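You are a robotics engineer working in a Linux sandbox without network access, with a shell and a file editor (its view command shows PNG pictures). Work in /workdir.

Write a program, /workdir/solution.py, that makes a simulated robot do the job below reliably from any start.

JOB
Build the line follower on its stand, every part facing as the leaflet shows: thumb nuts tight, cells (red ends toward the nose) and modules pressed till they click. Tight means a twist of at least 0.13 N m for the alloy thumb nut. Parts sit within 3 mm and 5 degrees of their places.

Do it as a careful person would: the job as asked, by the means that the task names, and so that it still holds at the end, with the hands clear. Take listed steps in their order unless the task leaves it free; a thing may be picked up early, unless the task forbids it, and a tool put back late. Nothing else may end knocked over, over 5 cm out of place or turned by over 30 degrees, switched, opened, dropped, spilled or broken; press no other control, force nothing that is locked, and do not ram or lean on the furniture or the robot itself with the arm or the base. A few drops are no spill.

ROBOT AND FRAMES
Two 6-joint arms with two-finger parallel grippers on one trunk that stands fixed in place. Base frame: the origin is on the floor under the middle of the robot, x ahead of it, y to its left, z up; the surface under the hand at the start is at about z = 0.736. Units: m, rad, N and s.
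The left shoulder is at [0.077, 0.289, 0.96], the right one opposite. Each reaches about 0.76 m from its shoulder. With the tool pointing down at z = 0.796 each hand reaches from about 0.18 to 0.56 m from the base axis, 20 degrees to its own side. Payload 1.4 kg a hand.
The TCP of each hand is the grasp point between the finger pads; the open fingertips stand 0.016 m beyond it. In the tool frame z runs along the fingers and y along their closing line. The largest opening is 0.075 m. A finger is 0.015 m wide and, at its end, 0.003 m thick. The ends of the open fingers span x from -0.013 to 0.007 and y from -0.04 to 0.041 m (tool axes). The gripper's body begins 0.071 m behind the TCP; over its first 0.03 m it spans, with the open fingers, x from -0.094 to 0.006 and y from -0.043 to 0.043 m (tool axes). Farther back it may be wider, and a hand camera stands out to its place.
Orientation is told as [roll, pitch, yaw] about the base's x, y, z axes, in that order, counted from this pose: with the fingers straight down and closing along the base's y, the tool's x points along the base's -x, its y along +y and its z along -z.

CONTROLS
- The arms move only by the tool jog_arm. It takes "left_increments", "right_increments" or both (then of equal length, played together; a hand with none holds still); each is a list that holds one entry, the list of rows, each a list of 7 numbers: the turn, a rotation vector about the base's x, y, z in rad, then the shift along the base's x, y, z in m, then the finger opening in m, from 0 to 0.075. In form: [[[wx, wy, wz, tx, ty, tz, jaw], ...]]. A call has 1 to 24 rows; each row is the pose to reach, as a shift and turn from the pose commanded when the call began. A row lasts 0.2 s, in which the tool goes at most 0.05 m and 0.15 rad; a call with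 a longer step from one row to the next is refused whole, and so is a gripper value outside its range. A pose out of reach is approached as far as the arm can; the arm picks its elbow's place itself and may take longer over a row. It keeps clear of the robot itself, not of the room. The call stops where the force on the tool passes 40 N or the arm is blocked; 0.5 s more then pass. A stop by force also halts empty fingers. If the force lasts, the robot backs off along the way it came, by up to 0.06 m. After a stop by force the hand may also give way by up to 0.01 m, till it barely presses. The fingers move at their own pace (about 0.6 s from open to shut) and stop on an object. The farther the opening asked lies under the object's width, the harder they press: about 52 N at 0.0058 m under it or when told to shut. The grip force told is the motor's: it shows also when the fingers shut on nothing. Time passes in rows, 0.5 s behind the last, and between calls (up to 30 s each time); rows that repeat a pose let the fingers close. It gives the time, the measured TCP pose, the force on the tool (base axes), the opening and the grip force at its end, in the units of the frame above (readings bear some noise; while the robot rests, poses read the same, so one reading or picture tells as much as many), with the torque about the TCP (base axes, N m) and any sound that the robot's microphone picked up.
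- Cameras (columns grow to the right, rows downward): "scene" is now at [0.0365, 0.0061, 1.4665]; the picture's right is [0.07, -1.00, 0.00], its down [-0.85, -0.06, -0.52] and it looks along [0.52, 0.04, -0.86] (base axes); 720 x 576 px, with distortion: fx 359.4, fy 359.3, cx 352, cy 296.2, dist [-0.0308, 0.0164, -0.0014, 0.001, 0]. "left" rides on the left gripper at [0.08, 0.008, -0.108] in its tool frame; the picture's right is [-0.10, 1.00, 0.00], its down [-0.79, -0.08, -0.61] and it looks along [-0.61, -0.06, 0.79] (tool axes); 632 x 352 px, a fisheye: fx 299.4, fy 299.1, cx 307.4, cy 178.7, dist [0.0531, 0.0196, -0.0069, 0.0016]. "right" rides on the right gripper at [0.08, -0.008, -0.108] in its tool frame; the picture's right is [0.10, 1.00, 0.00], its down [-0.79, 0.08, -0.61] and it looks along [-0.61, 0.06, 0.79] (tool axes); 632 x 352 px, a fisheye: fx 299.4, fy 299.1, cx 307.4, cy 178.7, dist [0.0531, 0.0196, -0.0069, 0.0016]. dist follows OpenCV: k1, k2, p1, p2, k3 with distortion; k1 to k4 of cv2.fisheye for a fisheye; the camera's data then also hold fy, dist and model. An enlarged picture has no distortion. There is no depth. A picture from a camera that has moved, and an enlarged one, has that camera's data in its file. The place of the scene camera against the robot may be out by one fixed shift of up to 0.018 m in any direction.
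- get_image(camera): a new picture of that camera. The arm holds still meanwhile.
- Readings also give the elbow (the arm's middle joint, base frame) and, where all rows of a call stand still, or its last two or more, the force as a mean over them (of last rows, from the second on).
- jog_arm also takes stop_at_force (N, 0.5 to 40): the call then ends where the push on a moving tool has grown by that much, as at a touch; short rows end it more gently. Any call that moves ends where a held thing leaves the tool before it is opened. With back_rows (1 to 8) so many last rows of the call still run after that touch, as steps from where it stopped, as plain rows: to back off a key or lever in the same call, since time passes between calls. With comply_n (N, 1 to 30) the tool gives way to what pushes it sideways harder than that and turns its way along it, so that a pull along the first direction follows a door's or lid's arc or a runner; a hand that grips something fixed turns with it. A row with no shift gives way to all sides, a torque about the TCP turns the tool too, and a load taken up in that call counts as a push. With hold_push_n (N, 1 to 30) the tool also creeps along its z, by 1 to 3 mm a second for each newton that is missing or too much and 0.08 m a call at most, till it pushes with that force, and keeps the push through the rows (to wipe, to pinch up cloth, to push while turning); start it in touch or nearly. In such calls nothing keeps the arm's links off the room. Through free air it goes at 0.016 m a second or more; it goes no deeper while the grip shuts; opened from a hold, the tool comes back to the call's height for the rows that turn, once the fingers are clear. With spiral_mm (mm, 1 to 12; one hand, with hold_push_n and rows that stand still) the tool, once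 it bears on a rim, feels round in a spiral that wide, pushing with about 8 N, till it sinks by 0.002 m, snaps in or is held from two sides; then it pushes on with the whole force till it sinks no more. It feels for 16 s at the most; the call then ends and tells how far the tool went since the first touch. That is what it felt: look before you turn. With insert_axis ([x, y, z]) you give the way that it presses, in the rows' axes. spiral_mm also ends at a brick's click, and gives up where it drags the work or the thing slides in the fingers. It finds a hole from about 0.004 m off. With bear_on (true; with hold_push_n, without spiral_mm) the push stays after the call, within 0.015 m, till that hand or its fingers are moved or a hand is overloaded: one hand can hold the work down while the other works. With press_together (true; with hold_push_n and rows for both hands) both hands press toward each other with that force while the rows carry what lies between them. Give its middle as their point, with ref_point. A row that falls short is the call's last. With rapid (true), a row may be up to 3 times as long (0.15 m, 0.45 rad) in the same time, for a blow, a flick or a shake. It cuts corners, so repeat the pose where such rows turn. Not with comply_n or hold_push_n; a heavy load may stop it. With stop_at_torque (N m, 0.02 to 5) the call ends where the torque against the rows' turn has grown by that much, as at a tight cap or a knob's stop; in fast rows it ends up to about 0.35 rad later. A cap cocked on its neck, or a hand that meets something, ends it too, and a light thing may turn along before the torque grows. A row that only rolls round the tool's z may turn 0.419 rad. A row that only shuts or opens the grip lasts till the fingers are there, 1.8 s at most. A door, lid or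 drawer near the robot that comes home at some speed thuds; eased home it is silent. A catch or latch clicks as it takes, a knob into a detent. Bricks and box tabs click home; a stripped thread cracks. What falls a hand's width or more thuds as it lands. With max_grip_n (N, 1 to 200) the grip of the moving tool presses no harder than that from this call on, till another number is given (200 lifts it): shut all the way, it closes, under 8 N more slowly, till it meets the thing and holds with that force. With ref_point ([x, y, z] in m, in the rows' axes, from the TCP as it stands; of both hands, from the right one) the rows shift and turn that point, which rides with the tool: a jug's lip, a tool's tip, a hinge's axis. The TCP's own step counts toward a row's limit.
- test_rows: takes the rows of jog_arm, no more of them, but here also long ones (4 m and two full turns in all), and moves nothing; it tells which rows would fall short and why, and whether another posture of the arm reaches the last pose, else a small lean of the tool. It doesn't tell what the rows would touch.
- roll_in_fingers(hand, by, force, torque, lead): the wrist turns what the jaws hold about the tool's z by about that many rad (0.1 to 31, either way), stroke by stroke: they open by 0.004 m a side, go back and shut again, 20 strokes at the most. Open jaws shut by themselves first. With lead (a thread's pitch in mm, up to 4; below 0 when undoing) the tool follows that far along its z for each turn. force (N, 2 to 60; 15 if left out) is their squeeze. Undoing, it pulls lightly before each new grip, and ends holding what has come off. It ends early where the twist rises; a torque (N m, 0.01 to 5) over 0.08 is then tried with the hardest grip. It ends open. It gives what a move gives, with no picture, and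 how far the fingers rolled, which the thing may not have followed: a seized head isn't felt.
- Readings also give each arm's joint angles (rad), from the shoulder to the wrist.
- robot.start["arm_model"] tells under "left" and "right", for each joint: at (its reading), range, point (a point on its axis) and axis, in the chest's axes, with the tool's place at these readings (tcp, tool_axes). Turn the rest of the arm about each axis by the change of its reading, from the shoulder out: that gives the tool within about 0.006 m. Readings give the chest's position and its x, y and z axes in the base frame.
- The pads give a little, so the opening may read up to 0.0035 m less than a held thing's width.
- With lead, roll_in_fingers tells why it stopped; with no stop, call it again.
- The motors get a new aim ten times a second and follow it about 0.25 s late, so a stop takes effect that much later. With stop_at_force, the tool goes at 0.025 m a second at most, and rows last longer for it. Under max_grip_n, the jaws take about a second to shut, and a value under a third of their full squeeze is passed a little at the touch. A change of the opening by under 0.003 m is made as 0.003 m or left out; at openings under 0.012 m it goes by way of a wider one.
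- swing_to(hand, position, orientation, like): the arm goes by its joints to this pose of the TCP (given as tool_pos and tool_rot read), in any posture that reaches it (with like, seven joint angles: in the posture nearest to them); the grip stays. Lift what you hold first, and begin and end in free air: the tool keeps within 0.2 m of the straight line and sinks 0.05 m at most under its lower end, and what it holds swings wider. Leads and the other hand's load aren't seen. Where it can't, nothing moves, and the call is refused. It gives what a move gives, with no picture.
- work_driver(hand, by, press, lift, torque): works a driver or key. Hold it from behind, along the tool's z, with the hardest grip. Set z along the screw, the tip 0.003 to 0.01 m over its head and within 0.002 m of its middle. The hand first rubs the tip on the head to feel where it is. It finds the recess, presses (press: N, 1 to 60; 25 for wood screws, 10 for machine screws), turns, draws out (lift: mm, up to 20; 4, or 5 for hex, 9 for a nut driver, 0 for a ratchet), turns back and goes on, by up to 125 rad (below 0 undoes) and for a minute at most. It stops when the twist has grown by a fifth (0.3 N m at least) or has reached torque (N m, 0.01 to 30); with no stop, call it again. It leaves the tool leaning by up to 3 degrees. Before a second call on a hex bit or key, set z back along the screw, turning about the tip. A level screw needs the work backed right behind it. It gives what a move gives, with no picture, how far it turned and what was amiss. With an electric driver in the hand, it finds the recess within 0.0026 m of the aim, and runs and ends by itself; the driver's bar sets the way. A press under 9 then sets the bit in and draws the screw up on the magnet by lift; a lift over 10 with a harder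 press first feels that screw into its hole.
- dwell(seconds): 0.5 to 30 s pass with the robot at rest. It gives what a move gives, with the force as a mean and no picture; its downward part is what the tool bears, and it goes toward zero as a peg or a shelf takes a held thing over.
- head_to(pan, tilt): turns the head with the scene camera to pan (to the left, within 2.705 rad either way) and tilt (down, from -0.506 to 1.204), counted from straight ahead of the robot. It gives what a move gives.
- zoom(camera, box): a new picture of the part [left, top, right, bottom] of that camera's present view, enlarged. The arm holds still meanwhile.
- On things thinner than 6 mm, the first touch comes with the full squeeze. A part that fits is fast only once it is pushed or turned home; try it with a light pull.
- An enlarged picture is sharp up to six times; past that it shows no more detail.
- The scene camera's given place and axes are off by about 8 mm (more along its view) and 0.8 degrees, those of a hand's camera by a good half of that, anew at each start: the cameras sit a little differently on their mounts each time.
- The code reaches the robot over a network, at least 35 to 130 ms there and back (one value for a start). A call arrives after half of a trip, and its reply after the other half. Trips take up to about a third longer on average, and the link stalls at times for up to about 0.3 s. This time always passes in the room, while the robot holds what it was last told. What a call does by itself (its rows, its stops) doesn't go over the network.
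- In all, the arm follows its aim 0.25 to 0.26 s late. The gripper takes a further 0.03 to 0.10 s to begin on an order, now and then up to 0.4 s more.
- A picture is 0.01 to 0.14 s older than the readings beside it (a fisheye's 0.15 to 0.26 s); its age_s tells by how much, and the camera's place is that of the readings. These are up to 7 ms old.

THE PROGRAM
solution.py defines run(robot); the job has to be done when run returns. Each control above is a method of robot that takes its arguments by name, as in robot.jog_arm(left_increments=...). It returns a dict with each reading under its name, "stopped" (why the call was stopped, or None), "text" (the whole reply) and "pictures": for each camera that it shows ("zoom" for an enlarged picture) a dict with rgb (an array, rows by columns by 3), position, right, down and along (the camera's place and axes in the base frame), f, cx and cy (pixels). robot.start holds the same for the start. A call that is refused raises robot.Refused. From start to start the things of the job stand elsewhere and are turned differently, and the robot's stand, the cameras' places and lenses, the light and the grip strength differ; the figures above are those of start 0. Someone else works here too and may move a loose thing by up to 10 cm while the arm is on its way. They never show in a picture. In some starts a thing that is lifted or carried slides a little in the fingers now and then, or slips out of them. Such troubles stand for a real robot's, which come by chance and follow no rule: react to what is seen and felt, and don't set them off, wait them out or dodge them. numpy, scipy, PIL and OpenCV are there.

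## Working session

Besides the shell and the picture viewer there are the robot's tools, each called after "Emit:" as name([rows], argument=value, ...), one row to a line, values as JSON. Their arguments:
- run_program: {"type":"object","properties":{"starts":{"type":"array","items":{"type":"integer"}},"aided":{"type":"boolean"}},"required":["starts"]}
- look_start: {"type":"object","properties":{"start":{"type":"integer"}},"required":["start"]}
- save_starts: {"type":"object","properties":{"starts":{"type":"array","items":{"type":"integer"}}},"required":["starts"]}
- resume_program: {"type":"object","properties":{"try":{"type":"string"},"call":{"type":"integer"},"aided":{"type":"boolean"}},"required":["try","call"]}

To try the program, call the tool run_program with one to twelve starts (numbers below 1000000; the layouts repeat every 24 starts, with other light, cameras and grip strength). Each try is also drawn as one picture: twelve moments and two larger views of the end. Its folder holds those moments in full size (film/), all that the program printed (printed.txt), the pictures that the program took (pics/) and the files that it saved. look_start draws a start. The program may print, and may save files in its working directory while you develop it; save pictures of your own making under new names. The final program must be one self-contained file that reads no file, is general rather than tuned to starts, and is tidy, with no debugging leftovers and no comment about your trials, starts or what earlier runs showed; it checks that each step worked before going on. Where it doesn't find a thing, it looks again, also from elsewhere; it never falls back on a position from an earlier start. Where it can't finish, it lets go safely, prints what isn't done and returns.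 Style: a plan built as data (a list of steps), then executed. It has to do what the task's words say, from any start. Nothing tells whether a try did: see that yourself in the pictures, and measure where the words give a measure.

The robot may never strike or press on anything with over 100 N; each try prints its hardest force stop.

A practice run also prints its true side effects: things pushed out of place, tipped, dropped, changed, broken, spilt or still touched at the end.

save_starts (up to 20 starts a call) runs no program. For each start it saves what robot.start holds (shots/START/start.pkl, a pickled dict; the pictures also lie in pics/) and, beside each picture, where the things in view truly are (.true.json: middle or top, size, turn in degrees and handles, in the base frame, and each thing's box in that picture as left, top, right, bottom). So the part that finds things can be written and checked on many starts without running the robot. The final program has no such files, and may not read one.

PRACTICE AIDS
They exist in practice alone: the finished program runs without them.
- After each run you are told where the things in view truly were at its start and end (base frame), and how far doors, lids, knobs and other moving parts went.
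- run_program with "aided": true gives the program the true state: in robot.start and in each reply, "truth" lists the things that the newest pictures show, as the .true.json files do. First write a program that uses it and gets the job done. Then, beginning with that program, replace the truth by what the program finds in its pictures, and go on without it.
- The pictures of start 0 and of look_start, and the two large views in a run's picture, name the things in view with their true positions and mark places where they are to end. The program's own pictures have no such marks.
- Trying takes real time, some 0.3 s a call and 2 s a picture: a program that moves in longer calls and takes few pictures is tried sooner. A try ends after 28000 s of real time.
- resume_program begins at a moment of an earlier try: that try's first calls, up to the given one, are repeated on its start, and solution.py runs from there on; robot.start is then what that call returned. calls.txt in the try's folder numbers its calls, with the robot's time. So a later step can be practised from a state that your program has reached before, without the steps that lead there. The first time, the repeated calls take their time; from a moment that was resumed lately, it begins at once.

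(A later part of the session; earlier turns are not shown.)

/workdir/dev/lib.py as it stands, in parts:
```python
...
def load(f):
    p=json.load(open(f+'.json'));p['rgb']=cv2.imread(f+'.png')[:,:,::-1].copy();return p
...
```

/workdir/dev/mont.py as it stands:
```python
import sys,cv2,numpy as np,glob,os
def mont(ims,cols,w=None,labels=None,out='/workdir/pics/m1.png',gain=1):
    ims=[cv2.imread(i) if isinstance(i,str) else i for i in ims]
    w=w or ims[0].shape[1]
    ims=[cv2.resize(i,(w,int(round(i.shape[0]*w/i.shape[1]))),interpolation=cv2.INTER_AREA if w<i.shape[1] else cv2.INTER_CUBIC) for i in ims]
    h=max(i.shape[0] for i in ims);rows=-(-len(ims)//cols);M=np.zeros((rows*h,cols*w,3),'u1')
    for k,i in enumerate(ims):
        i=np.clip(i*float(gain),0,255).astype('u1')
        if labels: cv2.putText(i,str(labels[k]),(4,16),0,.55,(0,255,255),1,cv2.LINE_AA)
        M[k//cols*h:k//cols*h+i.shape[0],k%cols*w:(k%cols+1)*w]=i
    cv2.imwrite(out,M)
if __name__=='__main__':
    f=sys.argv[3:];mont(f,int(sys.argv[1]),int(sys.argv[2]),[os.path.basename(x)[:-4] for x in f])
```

```bash
cd /workdir/dev; cat src/d_vision.py src/e_arm.py; cat lib.py
```

```text
# ----------------------------------------------------------------------------
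# Fitting solids to pictures
# ----------------------------------------------------------------------------

TONE_MIX = np.array([[1 / 3, 1 / 3, 1 / 3], [1.1, -1.1, 0], [0.45, 0.45, -0.9]], np.float32)


def tones(light, level):
    """Log brightness and two hues: steps in these do not depend on the light's strength or cast."""
    return 0.5 * np.log(light.astype(np.float32) + np.float32(0.3 * level) ** 2) @ TONE_MIX.T


class View:
    """A distortion-free picture, with its camera's pose in the frame of the board."""

    def __init__(self, picture, pose):
        self.rgb = np.ascontiguousarray(picture["rgb"])
        self.f = float(picture["f"])
        self.centre = np.array([picture["cx"], picture["cy"]], float) - 0.5
        self.size = np.array(self.rgb.shape[1::-1])
        self.pose = pose
        self.level = float(self.rgb.mean()) + 5
        self._smooth = {}

    def smooth(self, sigma):
        """The blurred picture in linear light."""
        if sigma not in self._smooth:
            self._smooth[sigma] = cv2.GaussianBlur(self.rgb.astype(np.float32) ** 2, (0, 0), sigma)
        return self._smooth[sigma]

    def pixels(self, local):
        return self.f * local[..., :2] / np.maximum(local[..., 2:], 1e-4) + self.centre

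    def project(self, points):
        return self.pixels(apply(inverse(self.pose), points))

    def rays(self, pixels):
        return np.c_[(pixels - self.centre) / self.f, np.ones(len(pixels))]

    def on_level(self, pixels, height):
        """Where the rays through these pixels meet a level plane."""
        rays = self.rays(np.atleast_2d(pixels)) @ self.pose[:3, :3].T
        reach = (height - self.pose[2, 3]) / np.minimum(rays[:, 2], -1e-3)
        return self.pose[:3, 3] + rays * reach[:, None]

    def inside(self, pixels, border=0):
        return np.all((pixels >= border) & (pixels <= self.size - 1 - border), axis=-1)


def trace(view, bodies, pixels):
    """Depth, expected colour and index of the nearest of the (solid, pose) bodies at these pixels."""
    rays = view.rays(pixels)
    depth = np.full(len(rays), 9.0)
    colour = np.tile(np.array(COLOURS["table"], float), (len(rays), 1))
    rise, shiny, owner = np.ones(len(rays)), np.zeros(len(rays), bool), np.full(len(rays), -1)
    if not len(rays):
        return depth, colour, owner
    u, v = pixels.T.copy()
    for index, (solid, pose) in enumerate(bodies):
        to_camera = inverse(view.pose) @ pose
        local = apply(to_camera, solid.corners)
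        starts = solid.corner_at[:-1]
        at = view.pixels(local)
        low, high = np.minimum.reduceat(at, starts), np.maximum.reduceat(at, starts)
        shown = (np.maximum.reduceat(local[:, 2], starts) > 0) & np.all(
            (high >= pixels.min(0)) & (low <= pixels.max(0)), axis=1)
        normals = solid.planes[:, :3] @ to_camera[:3, :3].T
        offsets = solid.planes[:, 3] + normals @ to_camera[:3, 3]
        upward = solid.planes[:, :3] @ pose[2, :3]
        for k in np.flatnonzero(shown):
            near = np.flatnonzero((u >= low[k, 0]) & (u <= high[k, 0]) & (v >= low[k, 1]) & (v <= high[k, 1]))
            if not len(near):
                continue
            faces = slice(solid.plane_at[k], solid.plane_at[k + 1])
            slope = normals[faces] @ rays[near].T + 1e-12
            reach = offsets[faces, None] / slope
            entries = np.where(slope < 0, reach, -np.inf)
            entry = entries.max(0)
            hit = (entry < np.where(slope > 0, reach, np.inf).min(0)) & (entry > 0) & (entry < depth[near])
            face = entries[:, hit].argmax(0) + faces.start
            near = near[hit]
            depth[near], owner[near] = entry[hit], index
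            colour[near], rise[near], shiny[near] = solid.face_colour[face], upward[face], solid.face_shiny[face]
    shade = 0.58 + 0.42 * np.clip(rise, -0.4, 1)
    mirror = shiny & (rise < 0.3)
    if mirror.any():
        spot = apply(view.pose, rays[mirror] * depth[mirror, None])
        on_board = over_board(spot)[:, None]
        colour[mirror] = np.where(on_board, COLOURS["wood"], COLOURS["table"])
        shade[mirror] = 0.72
    return depth, colour * shade[:, None], owner


@dataclass
class Outline:
    """Points on the edges that a camera should see, with the step of tone expected across each."""
    points: np.ndarray
    pixels: np.ndarray
    normals: np.ndarray
    steps: np.ndarray
    weights: np.ndarray
    body: np.ndarray
    ends: np.ndarray
    shares: np.ndarray


def outline(view, bodies, others, spacing):
    rows = []
    for index, (solid, pose) in enumerate(bodies):
        to_camera = inverse(view.pose) @ pose
        local = apply(to_camera, solid.corners)
        front = solid.planes[:, :3] @ inverse(to_camera)[:3, 3] > solid.planes[:, 3]
        a, b, left, right, soft = solid.edges.T
        keep = np.where(soft, front[left] != front[right], front[left] | front[right])
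        a, b = a[keep], b[keep]
        start, along = local[a], local[b] - local[a]
        first, last = np.zeros(len(a)), np.ones(len(a))
        lo, hi = -view.centre / view.f, (view.size - view.centre) / view.f
        for bound in ([1, 0, -lo[0]], [-1, 0, hi[0]], [0, 1, -lo[1]], [0, -1, hi[1]]):
            value, slope = start @ bound, along @ bound + 1e-15
            first = np.where(slope > 0, np.maximum(first, -value / slope), first)
            last = np.where(slope < 0, np.minimum(last, -value / slope), last)
        line = view.pixels(start + last[:, None] * along) - view.pixels(start + first[:, None] * along)
        length = np.linalg.norm(line, axis=1) * (last > first)
        count = np.where(length > 0.25 * spacing, np.ceil(length / spacing), 0).astype(int)
        edge = np.repeat(np.arange(len(a)), count)
        place = (np.arange(len(edge)) - (np.cumsum(count) - count)[edge] + 0.5) / count[edge]
        share = first[edge] + place * (last - first)[edge]
        rows.append(np.c_[start[edge] + share[:, None] * along[edge],
                          line[edge, ::-1] * [-1, 1] / length[edge, None],
                          length[edge] / count[edge] / spacing, np.full(len(edge), index),
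                          a[edge], b[edge], share])
    rows = np.vstack(rows)
    pixels, normals, z = view.pixels(rows[:, :3]), rows[:, 3:5], rows[:, 2]
    probes = np.vstack([pixels + offset * normals for offset in (-1.0, 1.0, -3.5, 3.5)])
    depth, colour, owner = (x.reshape(4, len(rows), *x.shape[1:]) for x in trace(view, bodies + others, probes))
    slack = 0.4 * MM + 6 * z / view.f
    own = (np.abs(depth[:2] - z) < slack) & (owner[:2] == rows[:, 6])
    tone = tones(colour ** 2, 110)
    steps = tone[1] - tone[0]
    size = np.linalg.norm(steps, axis=1)
    rival = np.maximum(*(np.sum(beside * steps, axis=1) for beside in (tone[0] - tone[2], tone[3] - tone[1])))
    keep = (own.any(0) & np.all(depth[:2] > z - slack, axis=0) & view.inside(pixels, 4)
            & (size > 0.1) & (rival < 0.8 * size ** 2))
    weights = (rows[:, 5] * np.clip(size / 0.5, 0.3, 1))[keep]
    rows, steps = rows[keep], steps[keep]
    return Outline(apply(view.pose, rows[:, :3]), pixels[keep], normals[keep], steps, weights,
                   rows[:, 6].astype(int), rows[:, 7:9].astype(int), rows[:, 9])


def edges_near(view, line, reach):
    """For each outline point the best few edges across it: their offsets (px) and their likeness."""
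    stride = max(1, int(reach // 7))
    offsets = np.arange(-int(reach / stride) - 2, int(reach / stride) + 3) * float(stride)
    image = view.smooth(0.8 * stride)
    across = line.pixels[:, None] + offsets[None, :, None] * line.normals[:, None]
    along = 1.5 * stride * line.normals[:, None, ::-1] * [1, -1]
    profile = sum(cv2.remap(image, (across + k * along).astype(np.float32), None, cv2.INTER_LINEAR,
                            borderMode=cv2.BORDER_REPLICATE) for k in (-1, 0, 1)) / 3
    slope = profile[:, 2:] - profile[:, :-2]
    level = 2 * (profile[:, 2:-2] + np.float32(0.3 * view.level) ** 2)
    size = np.linalg.norm(line.steps, axis=1)[:, None]
    toward = ((line.steps / size) @ TONE_MIX).astype(np.float32)[:, None] / level
    left, mid, right = (np.sum(part * toward, axis=2) for part in (slope[:, :-2], slope[:, 1:-1], slope[:, 2:]))
    against = np.sqrt(np.maximum(np.sum(((slope[:, 1:-1] / level) @ TONE_MIX.T) ** 2, axis=2) - mid ** 2, 0))
    likeness = np.clip((mid - 0.5 * against - 0.015) / (0.05 + 0.25 * np.minimum(size, 1)), 0, 1)
    likeness *= (mid >= left) & (mid > right)
    places = offsets[2:-2] + stride * 0.5 * (left - right) / np.minimum(left - 2 * mid + right, -1e-9)
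    best = np.argsort(-likeness * (1 + 0.05 * mid), axis=1)[:, :4]
    return np.clip(np.take_along_axis(places, best, 1), -99, 99), np.take_along_axis(likeness, best, 1)


def sensitivity(view, points, normals, pivot):
    """How outline points move along their normals (px) with a twist of their body about a pivot."""
    local = apply(inverse(view.pose), points)
    gradient = np.c_[normals, -np.sum(normals * local[:, :2], axis=1) / local[:, 2]] * (view.f / local[:, 2:])
    gradient = gradient @ view.pose[:3, :3].T
    return np.c_[np.cross(points - pivot, gradient), gradient]


def pick_edges(offsets, likeness, travelled, width):
    misses = offsets - travelled[:, None]
    worth = likeness / (1 + (misses / width) ** 2) ** 2
    best = worth.argmax(1)[:, None]
    return np.take_along_axis(misses, best, 1)[:, 0], np.take_along_axis(worth, best, 1)[:, 0]


@dataclass
class Fit:
    motion: np.ndarray
    certainty: np.ndarray
    match: float
    support: float


def fit_edges(views, bodies, others, pivot, prior, reaches=(12, 5, 3), start=None, spacing=6):
    """The rigid motion of the bodies that lays their edges on those of the pictures.

    The prior is the inverse covariance of that motion as a twist about the pivot.
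    """
    total = np.eye(4) if start is None else start
    result = Fit(total, prior, 0.0, 0.0)
    for reach in reaches:
        placed = [(solid, total @ pose) for solid, pose in bodies]
        seen = []
        for view in views:
            line = outline(view, placed, others, spacing * (1.5 if reach > 8 else 1))
            if len(line.points):
                seen.append((view, line, *edges_near(view, line, reach), apply(inverse(total), line.points)))
        if not seen:
            break
        for width in np.geomspace(0.7 * reach, max(0.2 * reach, 0.9), 5):
            normal, pull, found, expected = prior.copy(), -prior @ twist_of(total, pivot), 0.0, 0.0
            here = apply(total, pivot)
            for view, line, offsets, likeness, original in seen:
                points = apply(total, original)
                travelled = np.sum((view.project(points) - line.pixels) * line.normals, axis=1)
                misses, worth = pick_edges(offsets, likeness, travelled, width)
                rows = sensitivity(view, points, line.normals, here)
                weights = line.weights * worth / max(width, 1.0) ** 2
                normal += rows.T @ (rows * weights[:, None])
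                pull += rows.T @ (weights * misses)
                found += line.weights @ np.minimum(1.5 * pick_edges(offsets, likeness, travelled, 2.5)[1], 1)
                expected += line.weights.sum()
            total = motion(np.linalg.solve(normal, pull), here) @ total
            result = Fit(total, normal, found / expected, found)
    return result


def slopes(image):
    """Softly clipped gradients of a picture of tones, six channels."""
    both = np.dstack([cv2.Sobel(image, cv2.CV_32F, 1, 0), cv2.Sobel(image, cv2.CV_32F, 0, 1)]) / 4
    return both / (np.sqrt(np.sum(both ** 2, axis=2, keepdims=True)) + 0.12)


def search_shift(view, bodies, others, reach, rolls=(0.0,), scale=4, count=1):
    """The best few turns of the scene about the camera that lay an outline on the picture."""
    line = outline(view, bodies, others, 1.5 * scale)
    if not len(line.points):
        return []
    small = cv2.resize(view.smooth(0.4 * scale), None, fx=1 / scale, fy=1 / scale, interpolation=cv2.INTER_AREA)
    margin = int(reach / scale) + 1
    field_ = np.pad(slopes(tones(small, view.level)), ((margin + 20,) * 2, (margin + 20,) * 2, (0, 0)))
    middle = np.average(line.pixels, axis=0, weights=line.weights)
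    steps = line.steps * (line.weights / np.linalg.norm(line.steps, axis=1))[:, None]
    found = []
    for roll in rolls:
        spin = rot_z(roll)[:2, :2]
        at = np.round(((line.pixels - middle) @ spin.T + middle + 0.5) / scale - 0.5).astype(int)
        at = np.clip(at, -20, np.array(small.shape[1::-1]) + 19)
        normals = line.normals @ spin.T
        low, size = at.min(0), np.ptp(at, axis=0) + 1
        stencil = np.zeros((size[1], size[0], 6), np.float32)
        np.add.at(stencil, (at[:, 1] - low[1], at[:, 0] - low[0]), np.c_[steps * normals[:, :1], steps * normals[:, 1:]])
        window = field_[low[1] + 20:low[1] + 20 + size[1] + 2 * margin, low[0] + 20:low[0] + 20 + size[0] + 2 * margin]
        score = sum(cv2.matchTemplate(np.ascontiguousarray(window[..., k:k + 3]),
                                      np.ascontiguousarray(stencil[..., k:k + 3]), cv2.TM_CCORR) for k in (0, 3))
        peaks = np.argwhere(score == cv2.dilate(score, np.ones((5, 5))))
        for row, column in peaks[np.argsort(-score[tuple(peaks.T)])[:count]]:
            old, new = view.rays(np.array([middle, middle + scale * (np.array([column, row]) - margin)]))
            turn = frame(rot_between(old, new) @ rot(unit(old) * roll))
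            found.append((score[row, column] / line.weights.sum(), view.pose @ turn @ inverse(view.pose)))
    return sorted(found, key=lambda item: -item[0])[:count]


# ----------------------------------------------------------------------------
# An arm: its kinematics, its calibration from pictures and its moves
# ----------------------------------------------------------------------------

TOOL_DOWN = np.diag([-1.0, 1, -1])
LINKS = np.array([[0, 0, 0], [20, 0, 0], [0, 0, 264], [245, 0, 60], [74, 0, 0], [0, 0, 0]]) * MM
JOINT_AXES, JOINT_SIGNS = (2, 1, 1, 1, 2, 0), (1, 1, 1, 1, -1, 1)
WRIST_TO_TOOL = frame(rot_y(np.pi / 2), (0.1663, 0, -0.044))
JOINT_LOW = np.array([-1.6, -1.5, -1.05, -1.5, -1.5, -2.03])
JOINT_HIGH = np.array([1.6, 2.0, 1.4, 1.5, 1.5, 2.03])
LINK_MASSES = np.array([0.15, 1.14, 0.69, 0.46, 0.37, 0.9])
LINK_MIDDLES = np.array([[0, 0, 0], [0, 0, 130], [125, 0, 55], [50, 0, 0], [10, 0, 0], [70, 0, -20]]) * MM
MOTOR_STIFFNESS = np.array([80.0, 80, 80, 10, 10, 10])
IDLE_FRICTION = np.array([5, 6, 5, 11, 10, 10]) * 1e-3
LOAD_FRICTION = 0.13
AIM_SCATTER = np.array([1.5, 2.5, 4.0, 3.0, 2.2, 1.8]) * 1e-3
GEAR_PLAY = np.array([2.2, 0, 0, 0, 1.5, 1.0]) * 1e-3
OPEN = 0.075


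class Trouble(Exception):
    """A step did not go as planned."""


def link_frames(q):
    """The frames of the six links for joint angles (..., 6), from the arm's foot."""
    frames = [np.eye(4)]
    for k in range(6):
        frames.append(frames[-1] @ frame(rot_axis(JOINT_AXES[k], JOINT_SIGNS[k] * q[..., k]), LINKS[k]))
    return np.stack(frames[1:], axis=-3)


def forward(q):
    return link_frames(q)[..., 5, :, :] @ WRIST_TO_TOOL


def backward(T):
    """Joint angles for tool poses (..., 4, 4); the elbow is held straight where a pose is too far."""
    wrist = T @ inverse(WRIST_TO_TOOL)
    x, y, z = np.moveaxis(wrist[..., :3, 3], -1, 0)
    swing = np.arctan2(y, x)
    hand = rot_z(-swing) @ wrist[..., :3, :3]
    lean = -np.arcsin(np.clip(hand[..., 1, 0], -1, 1))
    pitch = np.arctan2(-hand[..., 2, 0], hand[..., 0, 0])
    rest = rot_z(lean) @ rot_y(-pitch) @ hand
    out, up = np.hypot(x, y) - LINKS[1, 0] - LINKS[4, 0] * np.cos(pitch), z + LINKS[4, 0] * np.sin(pitch)
    upper, fore = LINKS[2, 2], norm(LINKS[3])
    bend = np.arccos(np.clip((out ** 2 + up ** 2 - upper ** 2 - fore ** 2) / (2 * upper * fore), -1, 1))
    shoulder = np.arctan2(out, up) - np.arctan2(fore * np.sin(bend), upper + fore * np.cos(bend))
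    elbow = bend - np.arctan2(LINKS[3, 0], LINKS[3, 2])
    return np.stack([swing, shoulder, elbow, pitch - shoulder - elbow, lean,
                     np.arctan2(rest[..., 2, 1], rest[..., 1, 1])], axis=-1)


def joint_lines(q):
    frames = link_frames(q)
    axes = np.stack([JOINT_SIGNS[k] * frames[..., k, :3, JOINT_AXES[k]] for k in range(6)], axis=-2)
    return frames, axes, frames[..., :3, 3]


def jacobian(q, point):
    """The twist about a point of the hand (rows) for a turn of each joint (columns)."""
    _, axes, origins = joint_lines(q)
    return np.swapaxes(np.concatenate([axes, np.cross(axes, point[..., None, :] - origins)], axis=-1), -1, -2)


def gravity_torques(q):
    frames, axes, origins = joint_lines(q)
    middles = (frames[..., :3, :3] @ LINK_MIDDLES[:, :, None])[..., 0] + origins
    carried = np.cumsum(LINK_MASSES[::-1])[::-1, None]
    moments = np.flip(np.cumsum(np.flip(middles * LINK_MASSES[:, None], -2), axis=-2), -2) - carried * origins
    return np.sum(np.cross(moments, [0, 0, -9.81]) * axes, axis=-1)


def read_pose(reply, hand):
    turn = Rotation.from_euler("xyz", reply[hand + "_tool_rot"]).as_matrix()
    return frame(turn @ TOOL_DOWN, reply[hand + "_tool_pos"])


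def camera_pose(picture):
    left, _, right = np.linalg.svd(np.c_[picture["right"], picture["down"], picture["along"]])
    return frame(left @ right, picture["position"])


class Calibration:
    """Where a hand truly is, in the board's frame, at given motor readings.

    The unknowns are the pose of the arm's foot, offsets of the joints, their give under
    gravity and the seat of the tool. What the newest picture adds is trusted near where it was taken.
    """

    SPREAD = np.r_[0.01, 0.01, 0.03, 0.02, 0.02, 0.02, 0.02, 0.05, 0.07, 0.1, 0.04, 0.05,
                   1e-4, 0.002, 0.004, 0.015, 0.015, 0.01, 0.01, 0.01, 0.01, 0.0015, 0.0015, 0.0015]
    UNEXPLAINED = np.r_[0.002, 0.002, 0.002, 0.0008, 0.0008, 0.0006]

    def __init__(self, foot):
        self.first_foot = foot
        self.sightings = []
        self.covariance = np.diag(self.SPREAD ** 2)
        self.latest = (np.zeros(6), np.zeros(6))
        self.adopt(np.zeros(24))

    def adopt(self, values):
        self.values = values
        self.foot = moved(self.first_foot, values[:6])
        self.seat = moved(np.eye(4), values[18:])

    def slack(self, q):
        return self.values[6:12] + self.values[12:18] * gravity_torques(q)

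    def modelled(self, q):
        return self.foot @ forward(q + self.slack(q)) @ self.seat

    def local(self, q):
        where, residual = self.latest
        return residual * np.exp(-np.sum((q - where) ** 2) / 0.4 ** 2)

    def pose(self, q):
        return moved(self.modelled(q), self.local(q))

    def rough_joints(self, T):
        true = backward(inverse(self.foot) @ T @ inverse(self.seat))
        return true - self.slack(true - self.values[6:12])

    def joints(self, T):
        return self.rough_joints(moved(T, -self.local(self.rough_joints(T))))

    def jacobian(self, q, point):
        J = jacobian(q + self.slack(q), apply(inverse(self.foot), point))
        return np.kron(np.eye(2), self.foot[:3, :3]) @ J

    def slopes(self, q):
        """The twist of the tool for a change of each unknown."""
        T = self.modelled(q)
        J = self.jacobian(q, T[:3, 3])
        return np.c_[carry_twist(self.foot[:3, 3], T[:3, 3]), J, J * gravity_torques(q), np.kron(np.eye(2), T[:3, :3])]

    def doubt(self, q):
        """The covariance of the tool's pose."""
        slopes = self.slopes(q)
        return slopes @ self.covariance @ slopes.T + np.diag(self.UNEXPLAINED ** 2)

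    def learn(self, q, pose, covariance):
        self.sightings = [s for s in self.sightings if norm(s[0] - q) > 0.08][-39:]
        self.sightings.append((q, pose, np.linalg.inv(covariance + np.diag(self.UNEXPLAINED ** 2))))
        for _ in range(3 if len(self.sightings) < 4 else 1):
            normal, pull = np.diag(self.SPREAD ** -2), -self.values / self.SPREAD ** 2
            for where, seen, weight in self.sightings:
                slopes, miss = self.slopes(where), difference(seen, self.modelled(where))
                weight = weight / max(1.0, miss @ weight @ miss / 25) ** (len(self.sightings) > 5)
                normal += slopes.T @ weight @ slopes
                pull += slopes.T @ weight @ miss
            self.covariance = np.linalg.inv(normal)
            self.adopt(self.values + self.covariance @ pull)
        self.latest = (q, difference(pose, self.modelled(q)))


class Arm:
    """Moves are planned in joint angles; each joint's aim leads it by its friction."""

    def __init__(self, robot, hand, board):
        self.robot, self.hand = robot, hand
        self.side = 1 if hand == "left" else -1
        self.stand = shift(0.06, 0.3 * self.side, 0.96)
        self.calibration = Calibration(inverse(board) @ self.stand)
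        self.lens = robot.start["pictures"][hand]
        self.mount = inverse(read_pose(robot.start, hand)) @ camera_pose(self.lens)
        self.trim = np.zeros((2, 6))
        self.play = np.zeros(6)
        self.jaw = OPEN
        self.held = None
        self.q = None
        self.take(robot.start)
        self.aim = self.q.copy()

    def take(self, reply):
        """Take in the readings of a reply."""
        q = backward(inverse(self.stand) @ read_pose(reply, self.hand))
        if self.q is not None:
            travel = q - self.q
            self.play = np.clip(self.play - np.where(np.abs(travel) > 1e-3, travel, 0), -GEAR_PLAY, GEAR_PLAY)
        self.q, self.reply = q, reply
        self.gap = reply[self.hand + "_finger_gap"]
        self.force = self.calibration.foot[:3, :3] @ reply[self.hand + "_ft_force"]

    @property
    def pose(self):
        return self.calibration.pose(self.q + self.play)

    def joints(self, T):
        return self.calibration.joints(T)

    def friction(self, q, direction, load=0.0):
        """How far the aim of each joint has to lead for it to move this way."""
        torque = np.abs(gravity_torques(q) + load)
        lead = IDLE_FRICTION + LOAD_FRICTION * torque / MOTOR_STIFFNESS
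        return direction * (lead + np.where(direction > 0, self.trim[0], self.trim[1]))

    def send(self, aims, jaws=None, **options):
        """Play joint aims, one a row, with more rows put in where a step is too long."""
        jaws = [self.jaw] * len(aims) if jaws is None else jaws
        limit = np.array([0.14, 0.046]) * (3 if options.get("rapid") else 1)
        rows, last = [], self.aim
        for aim, jaw in zip(aims, jaws):
            count = 1
            while True:
                steps = np.linspace(last, aim, count + 1)
                poses = forward(steps)
                if np.all(np.linalg.norm(difference(poses[1:], poses[:-1]).reshape(-1, 2, 3), axis=2) < limit):
                    break
                count += 1
            rows += [(step, jaw) for step in steps[1:]]
            last = aim
        for first in range(0, len(rows), 24):
            batch = rows[first:first + 24]
            start = forward(self.aim)
            increments = [[*difference(forward(aim), start).tolist(), float(jaw)] for aim, jaw in batch]
            reply = self.robot.jog_arm(**{self.hand + "_increments": [increments]}, **options)
            self.take(reply)
            self.aim, self.jaw = batch[-1]
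            if reply["stopped"]:
                self.aim = self.q.copy()
                break
        return reply

    def follow(self, path, rest=0, **options):
        """Lead the joints through a path of joint angles, one a row, and learn their friction."""
        path = np.array(path)
        start = self.q
        directions = np.clip(np.diff(np.vstack([start, path]), axis=0) / 1e-3, -1, 1)
        aims = list(path + self.friction(path, directions))
        reply = self.send(aims + aims[-1:] * rest, **options)
        if not reply["stopped"]:
            steady = (np.abs(directions[-2:].mean(0)) == 1) & (np.abs(path[-1] - start) > 0.015)
            short = np.clip((path[-1] - self.q) * directions[-1], -0.01, 0.01) * steady
            self.trim[0] += 0.3 * short * (directions[-1] > 0)
            self.trim[1] += 0.3 * short * (directions[-1] < 0)
        return reply

    def line(self, T, step=0.02):
        """Joint angles along the straight way to a pose."""
        start = self.pose
        twist = difference(T, start)
        count = int(max(norm(twist[3:]) / step, norm(twist[:3]) / 0.12)) + 1
        return [self.joints(between(start, T, (k + 1) / count)) for k in range(count)]

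    def nudge(self, miss, point, tolerance):
        """Make up a small twist about a point with those joints that do it most surely."""
        J = self.calibration.jacobian(self.q, point) / tolerance[:, None]
        best = (np.inf, np.zeros(6))
        for chosen in itertools.product((0, 1), repeat=6):
            used = J * chosen
            turn = np.linalg.solve(used.T @ used + np.eye(6) / 0.05 ** 2, used.T @ (miss / tolerance))
            cost = np.sum((used @ turn - miss / tolerance) ** 2) + 0.25 * np.sum((used * AIM_SCATTER) ** 2)
            best = min(best, (cost, turn), key=lambda item: item[0])
        direction = np.sign(best[1])
        play = direction * GEAR_PLAY + self.play * np.abs(direction)
        return self.send([self.q + best[1] + play + self.friction(self.q, direction) - 0.5 * direction * AIM_SCATTER])

    def grip(self, opening, **options):
        """Move the fingers and let the joints rest."""
        return self.send([self.q] * 2, [opening] * 2, **options)


import glob,json,pickle,time,sys,os
for _f in sorted(glob.glob('/workdir/dev/src/*.py')): exec(compile(open(_f).read(),_f,'exec'))
from mont import mont
np.set_printoptions(precision=3,suppress=True,linewidth=200)
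def load(f):
    p=json.load(open(f+'.json'));p['rgb']=cv2.imread(f+'.png')[:,:,::-1].copy();return p
def campose(p):
    U,_,V=np.linalg.svd(np.c_[p['right'],p['down'],p['along']]);return frame(U@V,p['position'])
def overlay(view,bodies,others=(),scale=2,crop=None,gain=None,spacing=3,col=(0,255,0)):
    line=outline(view,list(bodies),list(others),spacing)
    gain=gain or 130/view.level
    im=cv2.resize(np.clip(view.rgb[:,:,::-1]*gain,0,255).astype('u1'),None,fx=scale,fy=scale,interpolation=cv2.INTER_CUBIC)
    for u in np.round((line.pixels+.5)*scale-.5).astype(int): im[u[1],u[0]]=col; im[u[1],min(u[0]+1,im.shape[1]-1)]=col
    if crop is True and len(line.pixels):
        c=(line.pixels.min(0)+line.pixels.max(0))/2*scale;h=(np.ptp(line.pixels,axis=0).max()/2+12)*scale
        im=cv2.getRectSubPix(im,(int(2*h),int(2*h)),(float(int(c[0]))+.5,float(int(c[1]))+.5))
    elif crop not in (None,True): im=im[int(crop[1]*scale):int(crop[3]*scale),int(crop[0]*scale):int(crop[2]*scale)]
    return im
def render(view,bodies,step=1):
    u,v=np.meshgrid(np.arange(0,view.size[0],step),np.arange(0,view.size[1],step))
    d,c,o=trace(view,bodies,np.c_[u.ravel(),v.ravel()].astype(float))
    return c.reshape(*u.shape,3)[:,:,::-1].astype('u1')
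```

```bash
cd /workdir/dev; cat x_base.py; cat x4.py | head -80; cat r1.py; cat mont.py; ls ../shots/1 ../shots/1/pics; ls ../runs
```

```text
import numpy as np, pickle, time, cv2
from scipy.spatial.transform import Rotation as Rot
np.set_printoptions(precision=4,suppress=True,linewidth=200)
R0=np.diag([-1.,1,-1])
SIDE={'left':1,'right':-1}
def rx(a): c,s=np.cos(a),np.sin(a); return np.array([[1,0,0],[0,c,-s],[0,s,c]])
def ry(a): c,s=np.cos(a),np.sin(a); return np.array([[c,0,s],[0,1,0],[-s,0,c]])
def rz(a): c,s=np.cos(a),np.sin(a); return np.array([[c,-s,0],[s,c,0],[0,0,1]])
def mk(R,p):
    T=np.eye(4);T[:3,:3]=R;T[:3,3]=p;return T
def canon(h,q):
    s=-SIDE[h]
    return np.array([s*q[0],q[1],q[3]-np.pi/2,q[4],s*(q[5]-np.pi/2),s*q[6]])
def uncanon(h,a):
    s=-SIDE[h]
    return [s*a[0],a[1],0.,a[2]+np.pi/2,a[3],s*a[4]+np.pi/2,s*a[5]]
def fk(h,a):
    T=mk(rz(a[0]),[.06,.3*SIDE[h],.96])@mk(ry(a[1]),[.02,0,0])@mk(ry(a[2]),[0,0,.264])@mk(ry(a[3]),[.245,0,.06])@mk(rz(-a[4]),[.074,0,0])@mk(rx(a[5]),[0,0,0])
    return T@mk(ry(np.pi/2),[.1663,0,-.044])
def pose(r,h):
    return mk(Rot.from_euler('xyz',r[h+'_tool_rot']).as_matrix()@R0,r[h+'_tool_pos'])
def tool(p,roll=0,pitch=0,yaw=0): return mk(rz(yaw)@ry(pitch)@rx(roll)@R0,p)
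class Rec:
    def __init__(s,robot):
        s.robot=robot;s.log=[];s.last=robot.start;s.Refused=robot.Refused;s.add('start',{},robot.start);s.cmd={h:pose(robot.start,h) for h in SIDE};s.jaw={h:.075 for h in SIDE}
    def add(s,n,k,r):
        e={a:b for a,b in r.items() if a!='pictures'}
        e['pictures']={c:{a:b for a,b in p.items() if a!='rgb'} for c,p in r.get('pictures',{}).items()}
        s.log.append((n,k,e,time.time()))
    def __getattr__(s,n):
        def f(**k):
            r=getattr(s.robot,n)(**k);s.add(n,k,r)
            if 'left_tool_pos' in r: s.last=r
            return r
        return f
    def save(s): pickle.dump(s.log,open('log.pkl','wb'))
    def rows(s,h,T,n=None,jaw=None,hold=2):
        C=s.cmd[h];d=T[:3,3]-C[:3,3];w=Rot.from_matrix(T[:3,:3]@C[:3,:3].T).as_rotvec()
        if jaw is not None: s.jaw[h]=jaw
        n=n or max(1,int(np.ceil(max(np.linalg.norm(d)/.04,np.linalg.norm(w)/.14))))
        rows=[[*(w*min(i,n)/n),*(d*min(i,n)/n),s.jaw[h]] for i in range(1,min(24,n+hold)+1)]
        s.cmd[h]=T.copy()
        return [[[float(v) for v in r] for r in rows]]
    def go(s,h,T,n=None,jaw=None,hold=2,**k):
        return s.jog_arm(**{h+'_increments':s.rows(h,T,n,jaw,hold)},**k)
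def err(A,B):
    return (A[:3,3]-B[:3,3])*1000,np.degrees(Rot.from_matrix(A[:3,:3]@B[:3,:3].T).as_rotvec())
def project(p,X):
    X=np.atleast_2d(X)-p['position'];c=np.c_[X@p['right'],X@p['down'],X@p['along']]
    x,y=c[:,0]/c[:,2],c[:,1]/c[:,2];r2=x*x+y*y
    if p.get('model')=='fisheye':
        r=np.sqrt(r2)+1e-12;t=np.arctan2(r*abs(c[:,2]),c[:,2]);k=p['dist'];g=t*(1+k[0]*t**2+k[1]*t**4+k[2]*t**6+k[3]*t**8)/r;x,y=x*g,y*g
    elif 'dist' in p:
        k=p['dist'];g=1+k[0]*r2+k[1]*r2**2+k[4]*r2**3
        x,y=x*g+2*k[2]*x*y+k[3]*(r2+2*x*x),y*g+k[2]*(r2+2*y*y)+2*k[3]*x*y
    return np.c_[p['f']*x+p['cx'],p.get('fy',p['f'])*y+p['cy']]
LO=np.array([-2.58,-1.53,.3-np.pi/2,-1.53,-1.53,-2.05]);HI=np.array([2.58,2.05,3.05-np.pi/2,1.53,1.53,2.05])
def ik(h,T):
    R=T[:3,:3];W=T[:3,3]-R@[.044,0,.1663]-[.06,.3*SIDE[h],.96]
    a0=np.arctan2(W[1],W[0]);M=rz(-a0)@R@ry(-np.pi/2)
    z=M[:,0];a4=-np.arcsin(np.clip(z[1],-1,1));ph=np.arctan2(-z[2],z[0])
    N=rz(a4)@ry(-ph)@M;a5=np.arctan2(N[2,1],N[1,1])
    r=np.hypot(W[0],W[1])-.02-.074*np.cos(ph);zz=W[2]+.074*np.sin(ph)
    L2=np.hypot(.245,.06);c=(r*r+zz*zz-.264**2-L2**2)/(2*.264*L2)
    if abs(c)>1: return None
    e=np.arccos(c);a1=np.arctan2(r,zz)-np.arctan2(L2*np.sin(e),.264+L2*np.cos(e));a2=e-np.arctan2(.245,.06)
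    a=np.array([a0,a1,a2,ph-a1-a2,a4,a5])
    return a if (a>=LO).all() and (a<=HI).all() else None
def board_frame(truth):
    dk=[t for t in truth if t['name']=='upper deck'][0]; bar=[t for t in truth if t['name']=='clamp bar'][0]
    a=np.array(dk['centre']);v=a-bar['centre'];R=rz(np.arctan2(v[1],v[0])-np.radians(7.1))
    return mk(R,a-R@[.2712,.064,.0165])
def cam_in_tool(r,h):
    p=r['pictures'][h];return np.linalg.inv(pose(r,h))@mk(np.c_[p['right'],p['down'],p['along']],p['position'])
def jpath(R,h,a1,jaw=None,hold=3):
    a0=ik(h,R.cmd[h])
    if jaw is not None: R.jaw[h]=jaw
    Ts=[fk(h,a0+(a1-a0)*s) for s in np.linspace(0,1,41)]
    d=max(max(np.linalg.norm(e[0])/45,np.linalg.norm(e[1])/8) for e in map(err,Ts[1:],Ts[:-1]))*40
    n=int(np.ceil(d))+1
    Ts=[fk(h,a0+(a1-a0)*min(1,i/n)) for i in range(1,n+hold+1)]
    for i in range(0,len(Ts),24):
        C=R.cmd[h];rows=[[*Rot.from_matrix(T[:3,:3]@C[:3,:3].T).as_rotvec().tolist(),*(T[:3,3]-C[:3,3]).tolist(),R.jaw[h]] for T in Ts[i:i+24]]
        r=R.jog_arm(**{h+'_increments':[rows]});R.cmd[h]=Ts[i:i+24][-1]
        if r['stopped']:
            print('STOP',r['stopped']);R.cmd[h]=pose(r,h);break
    return r
def run(robot):
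    R=Rec(robot);h='left'
    jpath(R,'right',np.array([-.2,0,.2,1.37,0,0]))
    T0=tool([.54,.25,.90],pitch=-.35);a0=ik(h,T0);jpath(R,h,a0,jaw=.03)
    def play(tag,seq,**k):
        C=R.cmd[h];full=[];b=ik(h,C)
        for a in seq:
            e=err(fk(h,a),fk(h,b));n=int(max(np.linalg.norm(e[0])/48,np.linalg.norm(e[1])/8.3))+1
            full+=[b+(a-b)*(i+1)/n for i in range(n)];b=a
        Ts=[fk(h,a) for a in full[-24:]]
        rows=[[*Rot.from_matrix(T[:3,:3]@C[:3,:3].T).as_rotvec().tolist(),*(T[:3,3]-C[:3,3]).tolist(),.03] for T in Ts]
        r=R.jog_arm(left_increments=[rows],**k);R.cmd[h]=Ts[-1];R.log[-1][2].update(tag=tag,cmd=ik(h,Ts[-1]))
    E=np.eye(6)
    for j,s,n in ((2,.003,30),(1,.003,26),(3,.003,22)):
        for rep in range(2):
            play('-',[a0-E[j]*.06,a0-E[j]*.06,a0-E[j]*.03,a0])
            for k in range(n): play('ramp%d_%d'%(j,rep),[a0+E[j]*s*k])
    up=np.array([-.08,-.08,-.08,-.08,-.08,-.08])*[.3,.9,-.9,.6,.6,.6]
    for k in range(8): play('same',[a0+up,a0+up,a0+up*.5,a0])
    for k in range(12): a=a0+k*.0015;play('offs',[a+up,a+up,a+up*.5,a])
    for k in range(12): a=a0+k*.0015;play('offs_fast',[a+up,a+up,a])
    for k in range(12): a=a0+k*.0015;play('offs_slow',[a+up,a+up]+[a+up*s for s in np.linspace(.9,0,10)])
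    amp=np.array([.012,.04,-.04,.025,.02,.02])
    for k in range(12): a=a0+k*.0015;play('dither',[a+amp*(-1)**i*(1.3-i/12) for i in range(14)]+[a])
    for j in (1,2,3):
        for sg in (1,-1):
            for A in (.015,.02,.025,.03,.035,.04,.05,.06):
                a=ik(h,pose(R.last,h));play('pulse%d_%d'%(j,sg),[a+E[j]*A*sg,a]);R.log[-1][2]['A']=A
    R.save()
from pm import *
import x_base as xb
def truth(s):
    T={}
    for c in('scene','left','right'):
        t=json.load(open(f'../shots/{s}/pics/000_{c}.true.json'));t=t if isinstance(t,list) else t.get('things',t)
        for x in t: T[(x['name'],tuple(x.get('centre',x.get('middle'))))]=x
    return list(T.values())
def board(s):
    t=truth(s);dk=[x for x in t if x['name']=='upper deck'][0];bar=[x for x in t if x['name']=='clamp bar'][0]
    a=np.array(dk['centre']);v=a-bar['centre'];R=rot_z(np.arctan2(v[1],v[0])-np.radians(7.28));return frame(R,a-R@[.2712,.065,.0165])
if __name__=='__main__':
  for s in range(24):
    try: B=board(s)
    except IndexError: print(s,'?');continue
    Bi=inverse(B);out=[]
    for p in([.2712,.065,.022],[.012,0,.064],[-.078,0,.055]):
      for h in('left','right'):
        best=None
        for ro in range(0,46,3):
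            for ph in sorted(range(-40,46,5),key=abs):
                for sg in(1,-1):
                    T=B@frame(rot_x(ro*DEG)@rot_y(ph*DEG)@rot_z((sg<0)*np.pi)@xb.R0,p);a=xb.ik(h,T)
                    if a is not None and a[2]>-1.15 and best is None: best=(ro,ph)
            if best: break
        out.append(best)
    print(s,'L base',np.round(apply(Bi,[.06,.3,0])[:2],2),'R',np.round(apply(Bi,[.06,-.3,0])[:2],2),'deck pick',out[0:2],'place',out[2:4],'rng',out[4:])
import sys,cv2,numpy as np,glob,os
def mont(ims,cols,w=None,labels=None,out='/workdir/pics/m1.png',gain=1):
    ims=[cv2.imread(i) if isinstance(i,str) else i for i in ims]
    w=w or ims[0].shape[1]
    ims=[cv2.resize(i,(w,int(round(i.shape[0]*w/i.shape[1]))),interpolation=cv2.INTER_AREA if w<i.shape[1] else cv2.INTER_CUBIC) for i in ims]
    h=max(i.shape[0] for i in ims);rows=-(-len(ims)//cols);M=np.zeros((rows*h,cols*w,3),'u1')
    for k,i in enumerate(ims):
        i=np.clip(i*float(gain),0,255).astype('u1')
        if labels: cv2.putText(i,str(labels[k]),(4,16),0,.55,(0,255,255),1,cv2.LINE_AA)
        M[k//cols*h:k//cols*h+i.shape[0],k%cols*w:(k%cols+1)*w]=i
    cv2.imwrite(out,M)
if __name__=='__main__':
    f=sys.argv[3:];mont(f,int(sys.argv[1]),int(sys.argv[2]),[os.path.basename(x)[:-4] for x in f])
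../shots/1:
pics
start.pkl

../shots/1/pics:
000_left.json
000_left.png
000_left.true.json
000_right.json
000_right.png
000_right.true.json
000_scene.json
000_scene.png
000_scene.true.json
003_start1
004_start1
005_start13
005_start15
005_start19
005_start8
006_start9
007_start2
008_start2
009_start2
```

View /workdir/start0/pics/000_scene.png

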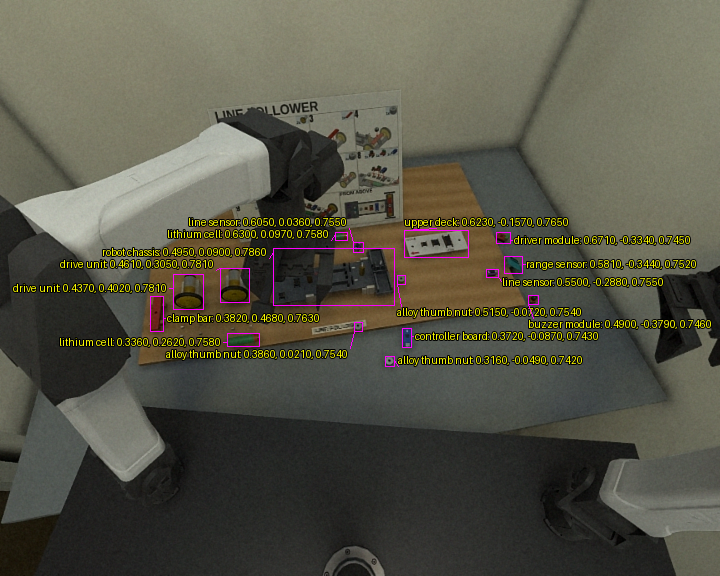

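```bash
cd /workdir; ls pics runs/003_start1/pics runs/004_start1/pics | head -120; cat runs/009_start2/calls.txt | head -5; cat dev/cal9.pkl | wc -c; python3 -c "
import pickle
s=pickle.load(open('shots/1/start.pkl','rb'))
for k,v in s.items():
    if k not in('pictures',): print(k, str(v)[:600])
for c,p in s['pictures'].items(): print(c,{k:(v if k!='rgb' else v.shape) for k,v in p.items()})
"
```

```text
pics:
m1.png
m2.png

runs/003_start1/pics:
000_left.json
000_left.png
000_right.json
000_right.png
000_scene.json
000_scene.png

runs/004_start1/pics:
000_left.json
000_left.png
000_right.json
000_right.png
000_scene.json
000_scene.png
001_zoom.json
001_zoom.png
002_zoom.json
002_zoom.png
003_zoom.json
003_zoom.png
004_zoom.json
004_zoom.png
005_zoom.json
005_zoom.png
006_zoom.json
006_zoom.png
007_zoom.json
007_zoom.png
008_zoom.json
008_zoom.png
009_zoom.json
009_zoom.png
1 1.8 s jog_arm
2 4.4 s jog_arm
3 5.8 s jog_arm
4 6.6 s jog_arm
5 7.4 s jog_arm
76949
stopped None
text time: 0.0
left_tool_pos: [0.3069, 0.3791, 0.9788]
left_tool_rot: [0.003, 0.016, 0.008]
left_ft_force: [0.7, 0.1, -0.2]
left_wrist_torque: [0.02, 0.01, -0.02]
left_finger_gap: 0.075
left_grasp_force: 0.1
left_joint angles: [-0.264, 0.124, 0.0, 1.7, 1.33, 1.578, -0.255]
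left_elbow: [0.1111, 0.314, 1.2222]
right_tool_pos: [0.191, -0.5322, 0.9829]
right_tool_rot: [-0.012, -0.005, -0.011]
right_ft_force: [0.7, 0.0, -0.3]
right_wrist_torque: [0.0, 0.03, -0.01]
right_finger_gap: 0.075
right_grasp_force: 0.0
right_joint angles: [-0.923, 0.059, 0.0, 1.751, 1.318, 1.574, -0.913]
right_elbow: [0.0821, -0
time 0.0
left_tool_pos [0.3069, 0.3791, 0.9788]
left_tool_rot [0.003, 0.016, 0.008]
left_ft_force [0.7, 0.1, -0.2]
left_wrist_torque [0.02, 0.01, -0.02]
left_finger_gap 0.075
left_grasp_force 0.1
left_joint angles [-0.264, 0.124, 0.0, 1.7, 1.33, 1.578, -0.255]
left_elbow [0.1111, 0.314, 1.2222]
right_tool_pos [0.191, -0.5322, 0.9829]
right_tool_rot [-0.012, -0.005, -0.011]
right_ft_force [0.7, 0.0, -0.3]
right_wrist_torque [0.0, 0.03, -0.01]
right_finger_gap 0.075
right_grasp_force 0.0
right_joint angles [-0.923, 0.059, 0.0, 1.751, 1.318, 1.574, -0.913]
right_elbow [0.0821, -0.329, 1.224]
chest position [0.0001, 0.0, 0.9601]
chest axes [[1.0, -0.0001, 0.0], [0.0001, 1.0, 0.0], [0.0, 0.0, 1.0]]
arm_model {'left': {'at': [-0.26407, 0.12479, 0.0, 1.7003, 1.33064, 1.57743, -0.25447], 'range': [[-2.58309, 3.01942], [-1.53589, 2.05949], [0.0, 0.0], [0.03491, 3.05433], [-1.53589, 1.53589], [0.03491, 3.10669], [-2.05949, 2.05949]], 'point': [[0.06, 0.3, -0.0409], [0.0793, 0.3052, 0.0], [0.0793, 0.3052, 0.0], [0.111, 0.3138, 0.2619], [0.3545, 0.3796, 0.2584], [0.3916, 0.3896, 0.1839], [0.3529, 0.3794, 0.1491]], 'axis': [[0.0, 0.0, -1.0], [-0.2609, 0.9654, 0.0], [0.0, 0.0, 0.0], [-0.2609, 0.9654, 0.0], [-0.2609, 0.9654, 0.0], [0.9653, 0.2609, -0.0141], [0.0154, -0.0027, 0.9999]], 'slides': [False, Fals
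scene {'position': array([ 0.1431, -0.0926,  1.8693]), 'right': array([ 0.0524, -0.9986,  0.    ]), 'down': array([-0.9596, -0.0503, -0.2767]), 'along': array([ 0.2764,  0.0145, -0.9609]), 'f': 561.5, 'cx': 352.0, 'cy': 296.2, 'fy': 561.3, 'dist': array([-0.0308,  0.0164, -0.0014,  0.001 ,  0.    ]), 'model': 'radial', 'age_s': 0.081, 'rgb': (576, 720, 3)}
right {'position': array([ 0.1104, -0.5376,  1.0908]), 'right': array([-0.0882,  0.9961, -0.0131]), 'down': array([0.7847, 0.0776, 0.615 ]), 'along': array([ 0.6136,  0.044 , -0.7883]), 'f': 299.4, 'cx': 307.4, 'cy': 178.7, 'fy': 299.1, 'dist': array([ 0.0531,  0.0196, -0.0069,  0.0016]), 'model': 'fisheye', 'age_s': 0.184, 'rgb': (352, 632, 3)}
left {'position': array([0.2296, 0.3877, 1.0878]), 'right': array([8.730e-02, 9.962e-01, 9.000e-04]), 'down': array([ 0.7971, -0.0704,  0.5996]), 'along': array([ 0.5974, -0.0517, -0.8003]), 'f': 299.4, 'cx': 307.4, 'cy': 178.7, 'fy': 299.1, 'dist': array([ 0.0531,  0.0196, -0.0069,  0.0016]), 'model': 'fisheye', 'age_s': 0.201, 'rgb': (352, 632, 3)}
```

```bash
cd /workdir; python3 dev/mont.py 3 520 runs/004_start1/pics/00[1-9]_zoom.png; ls runs/006_start9/pics | wc -l
```

```text
326
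```

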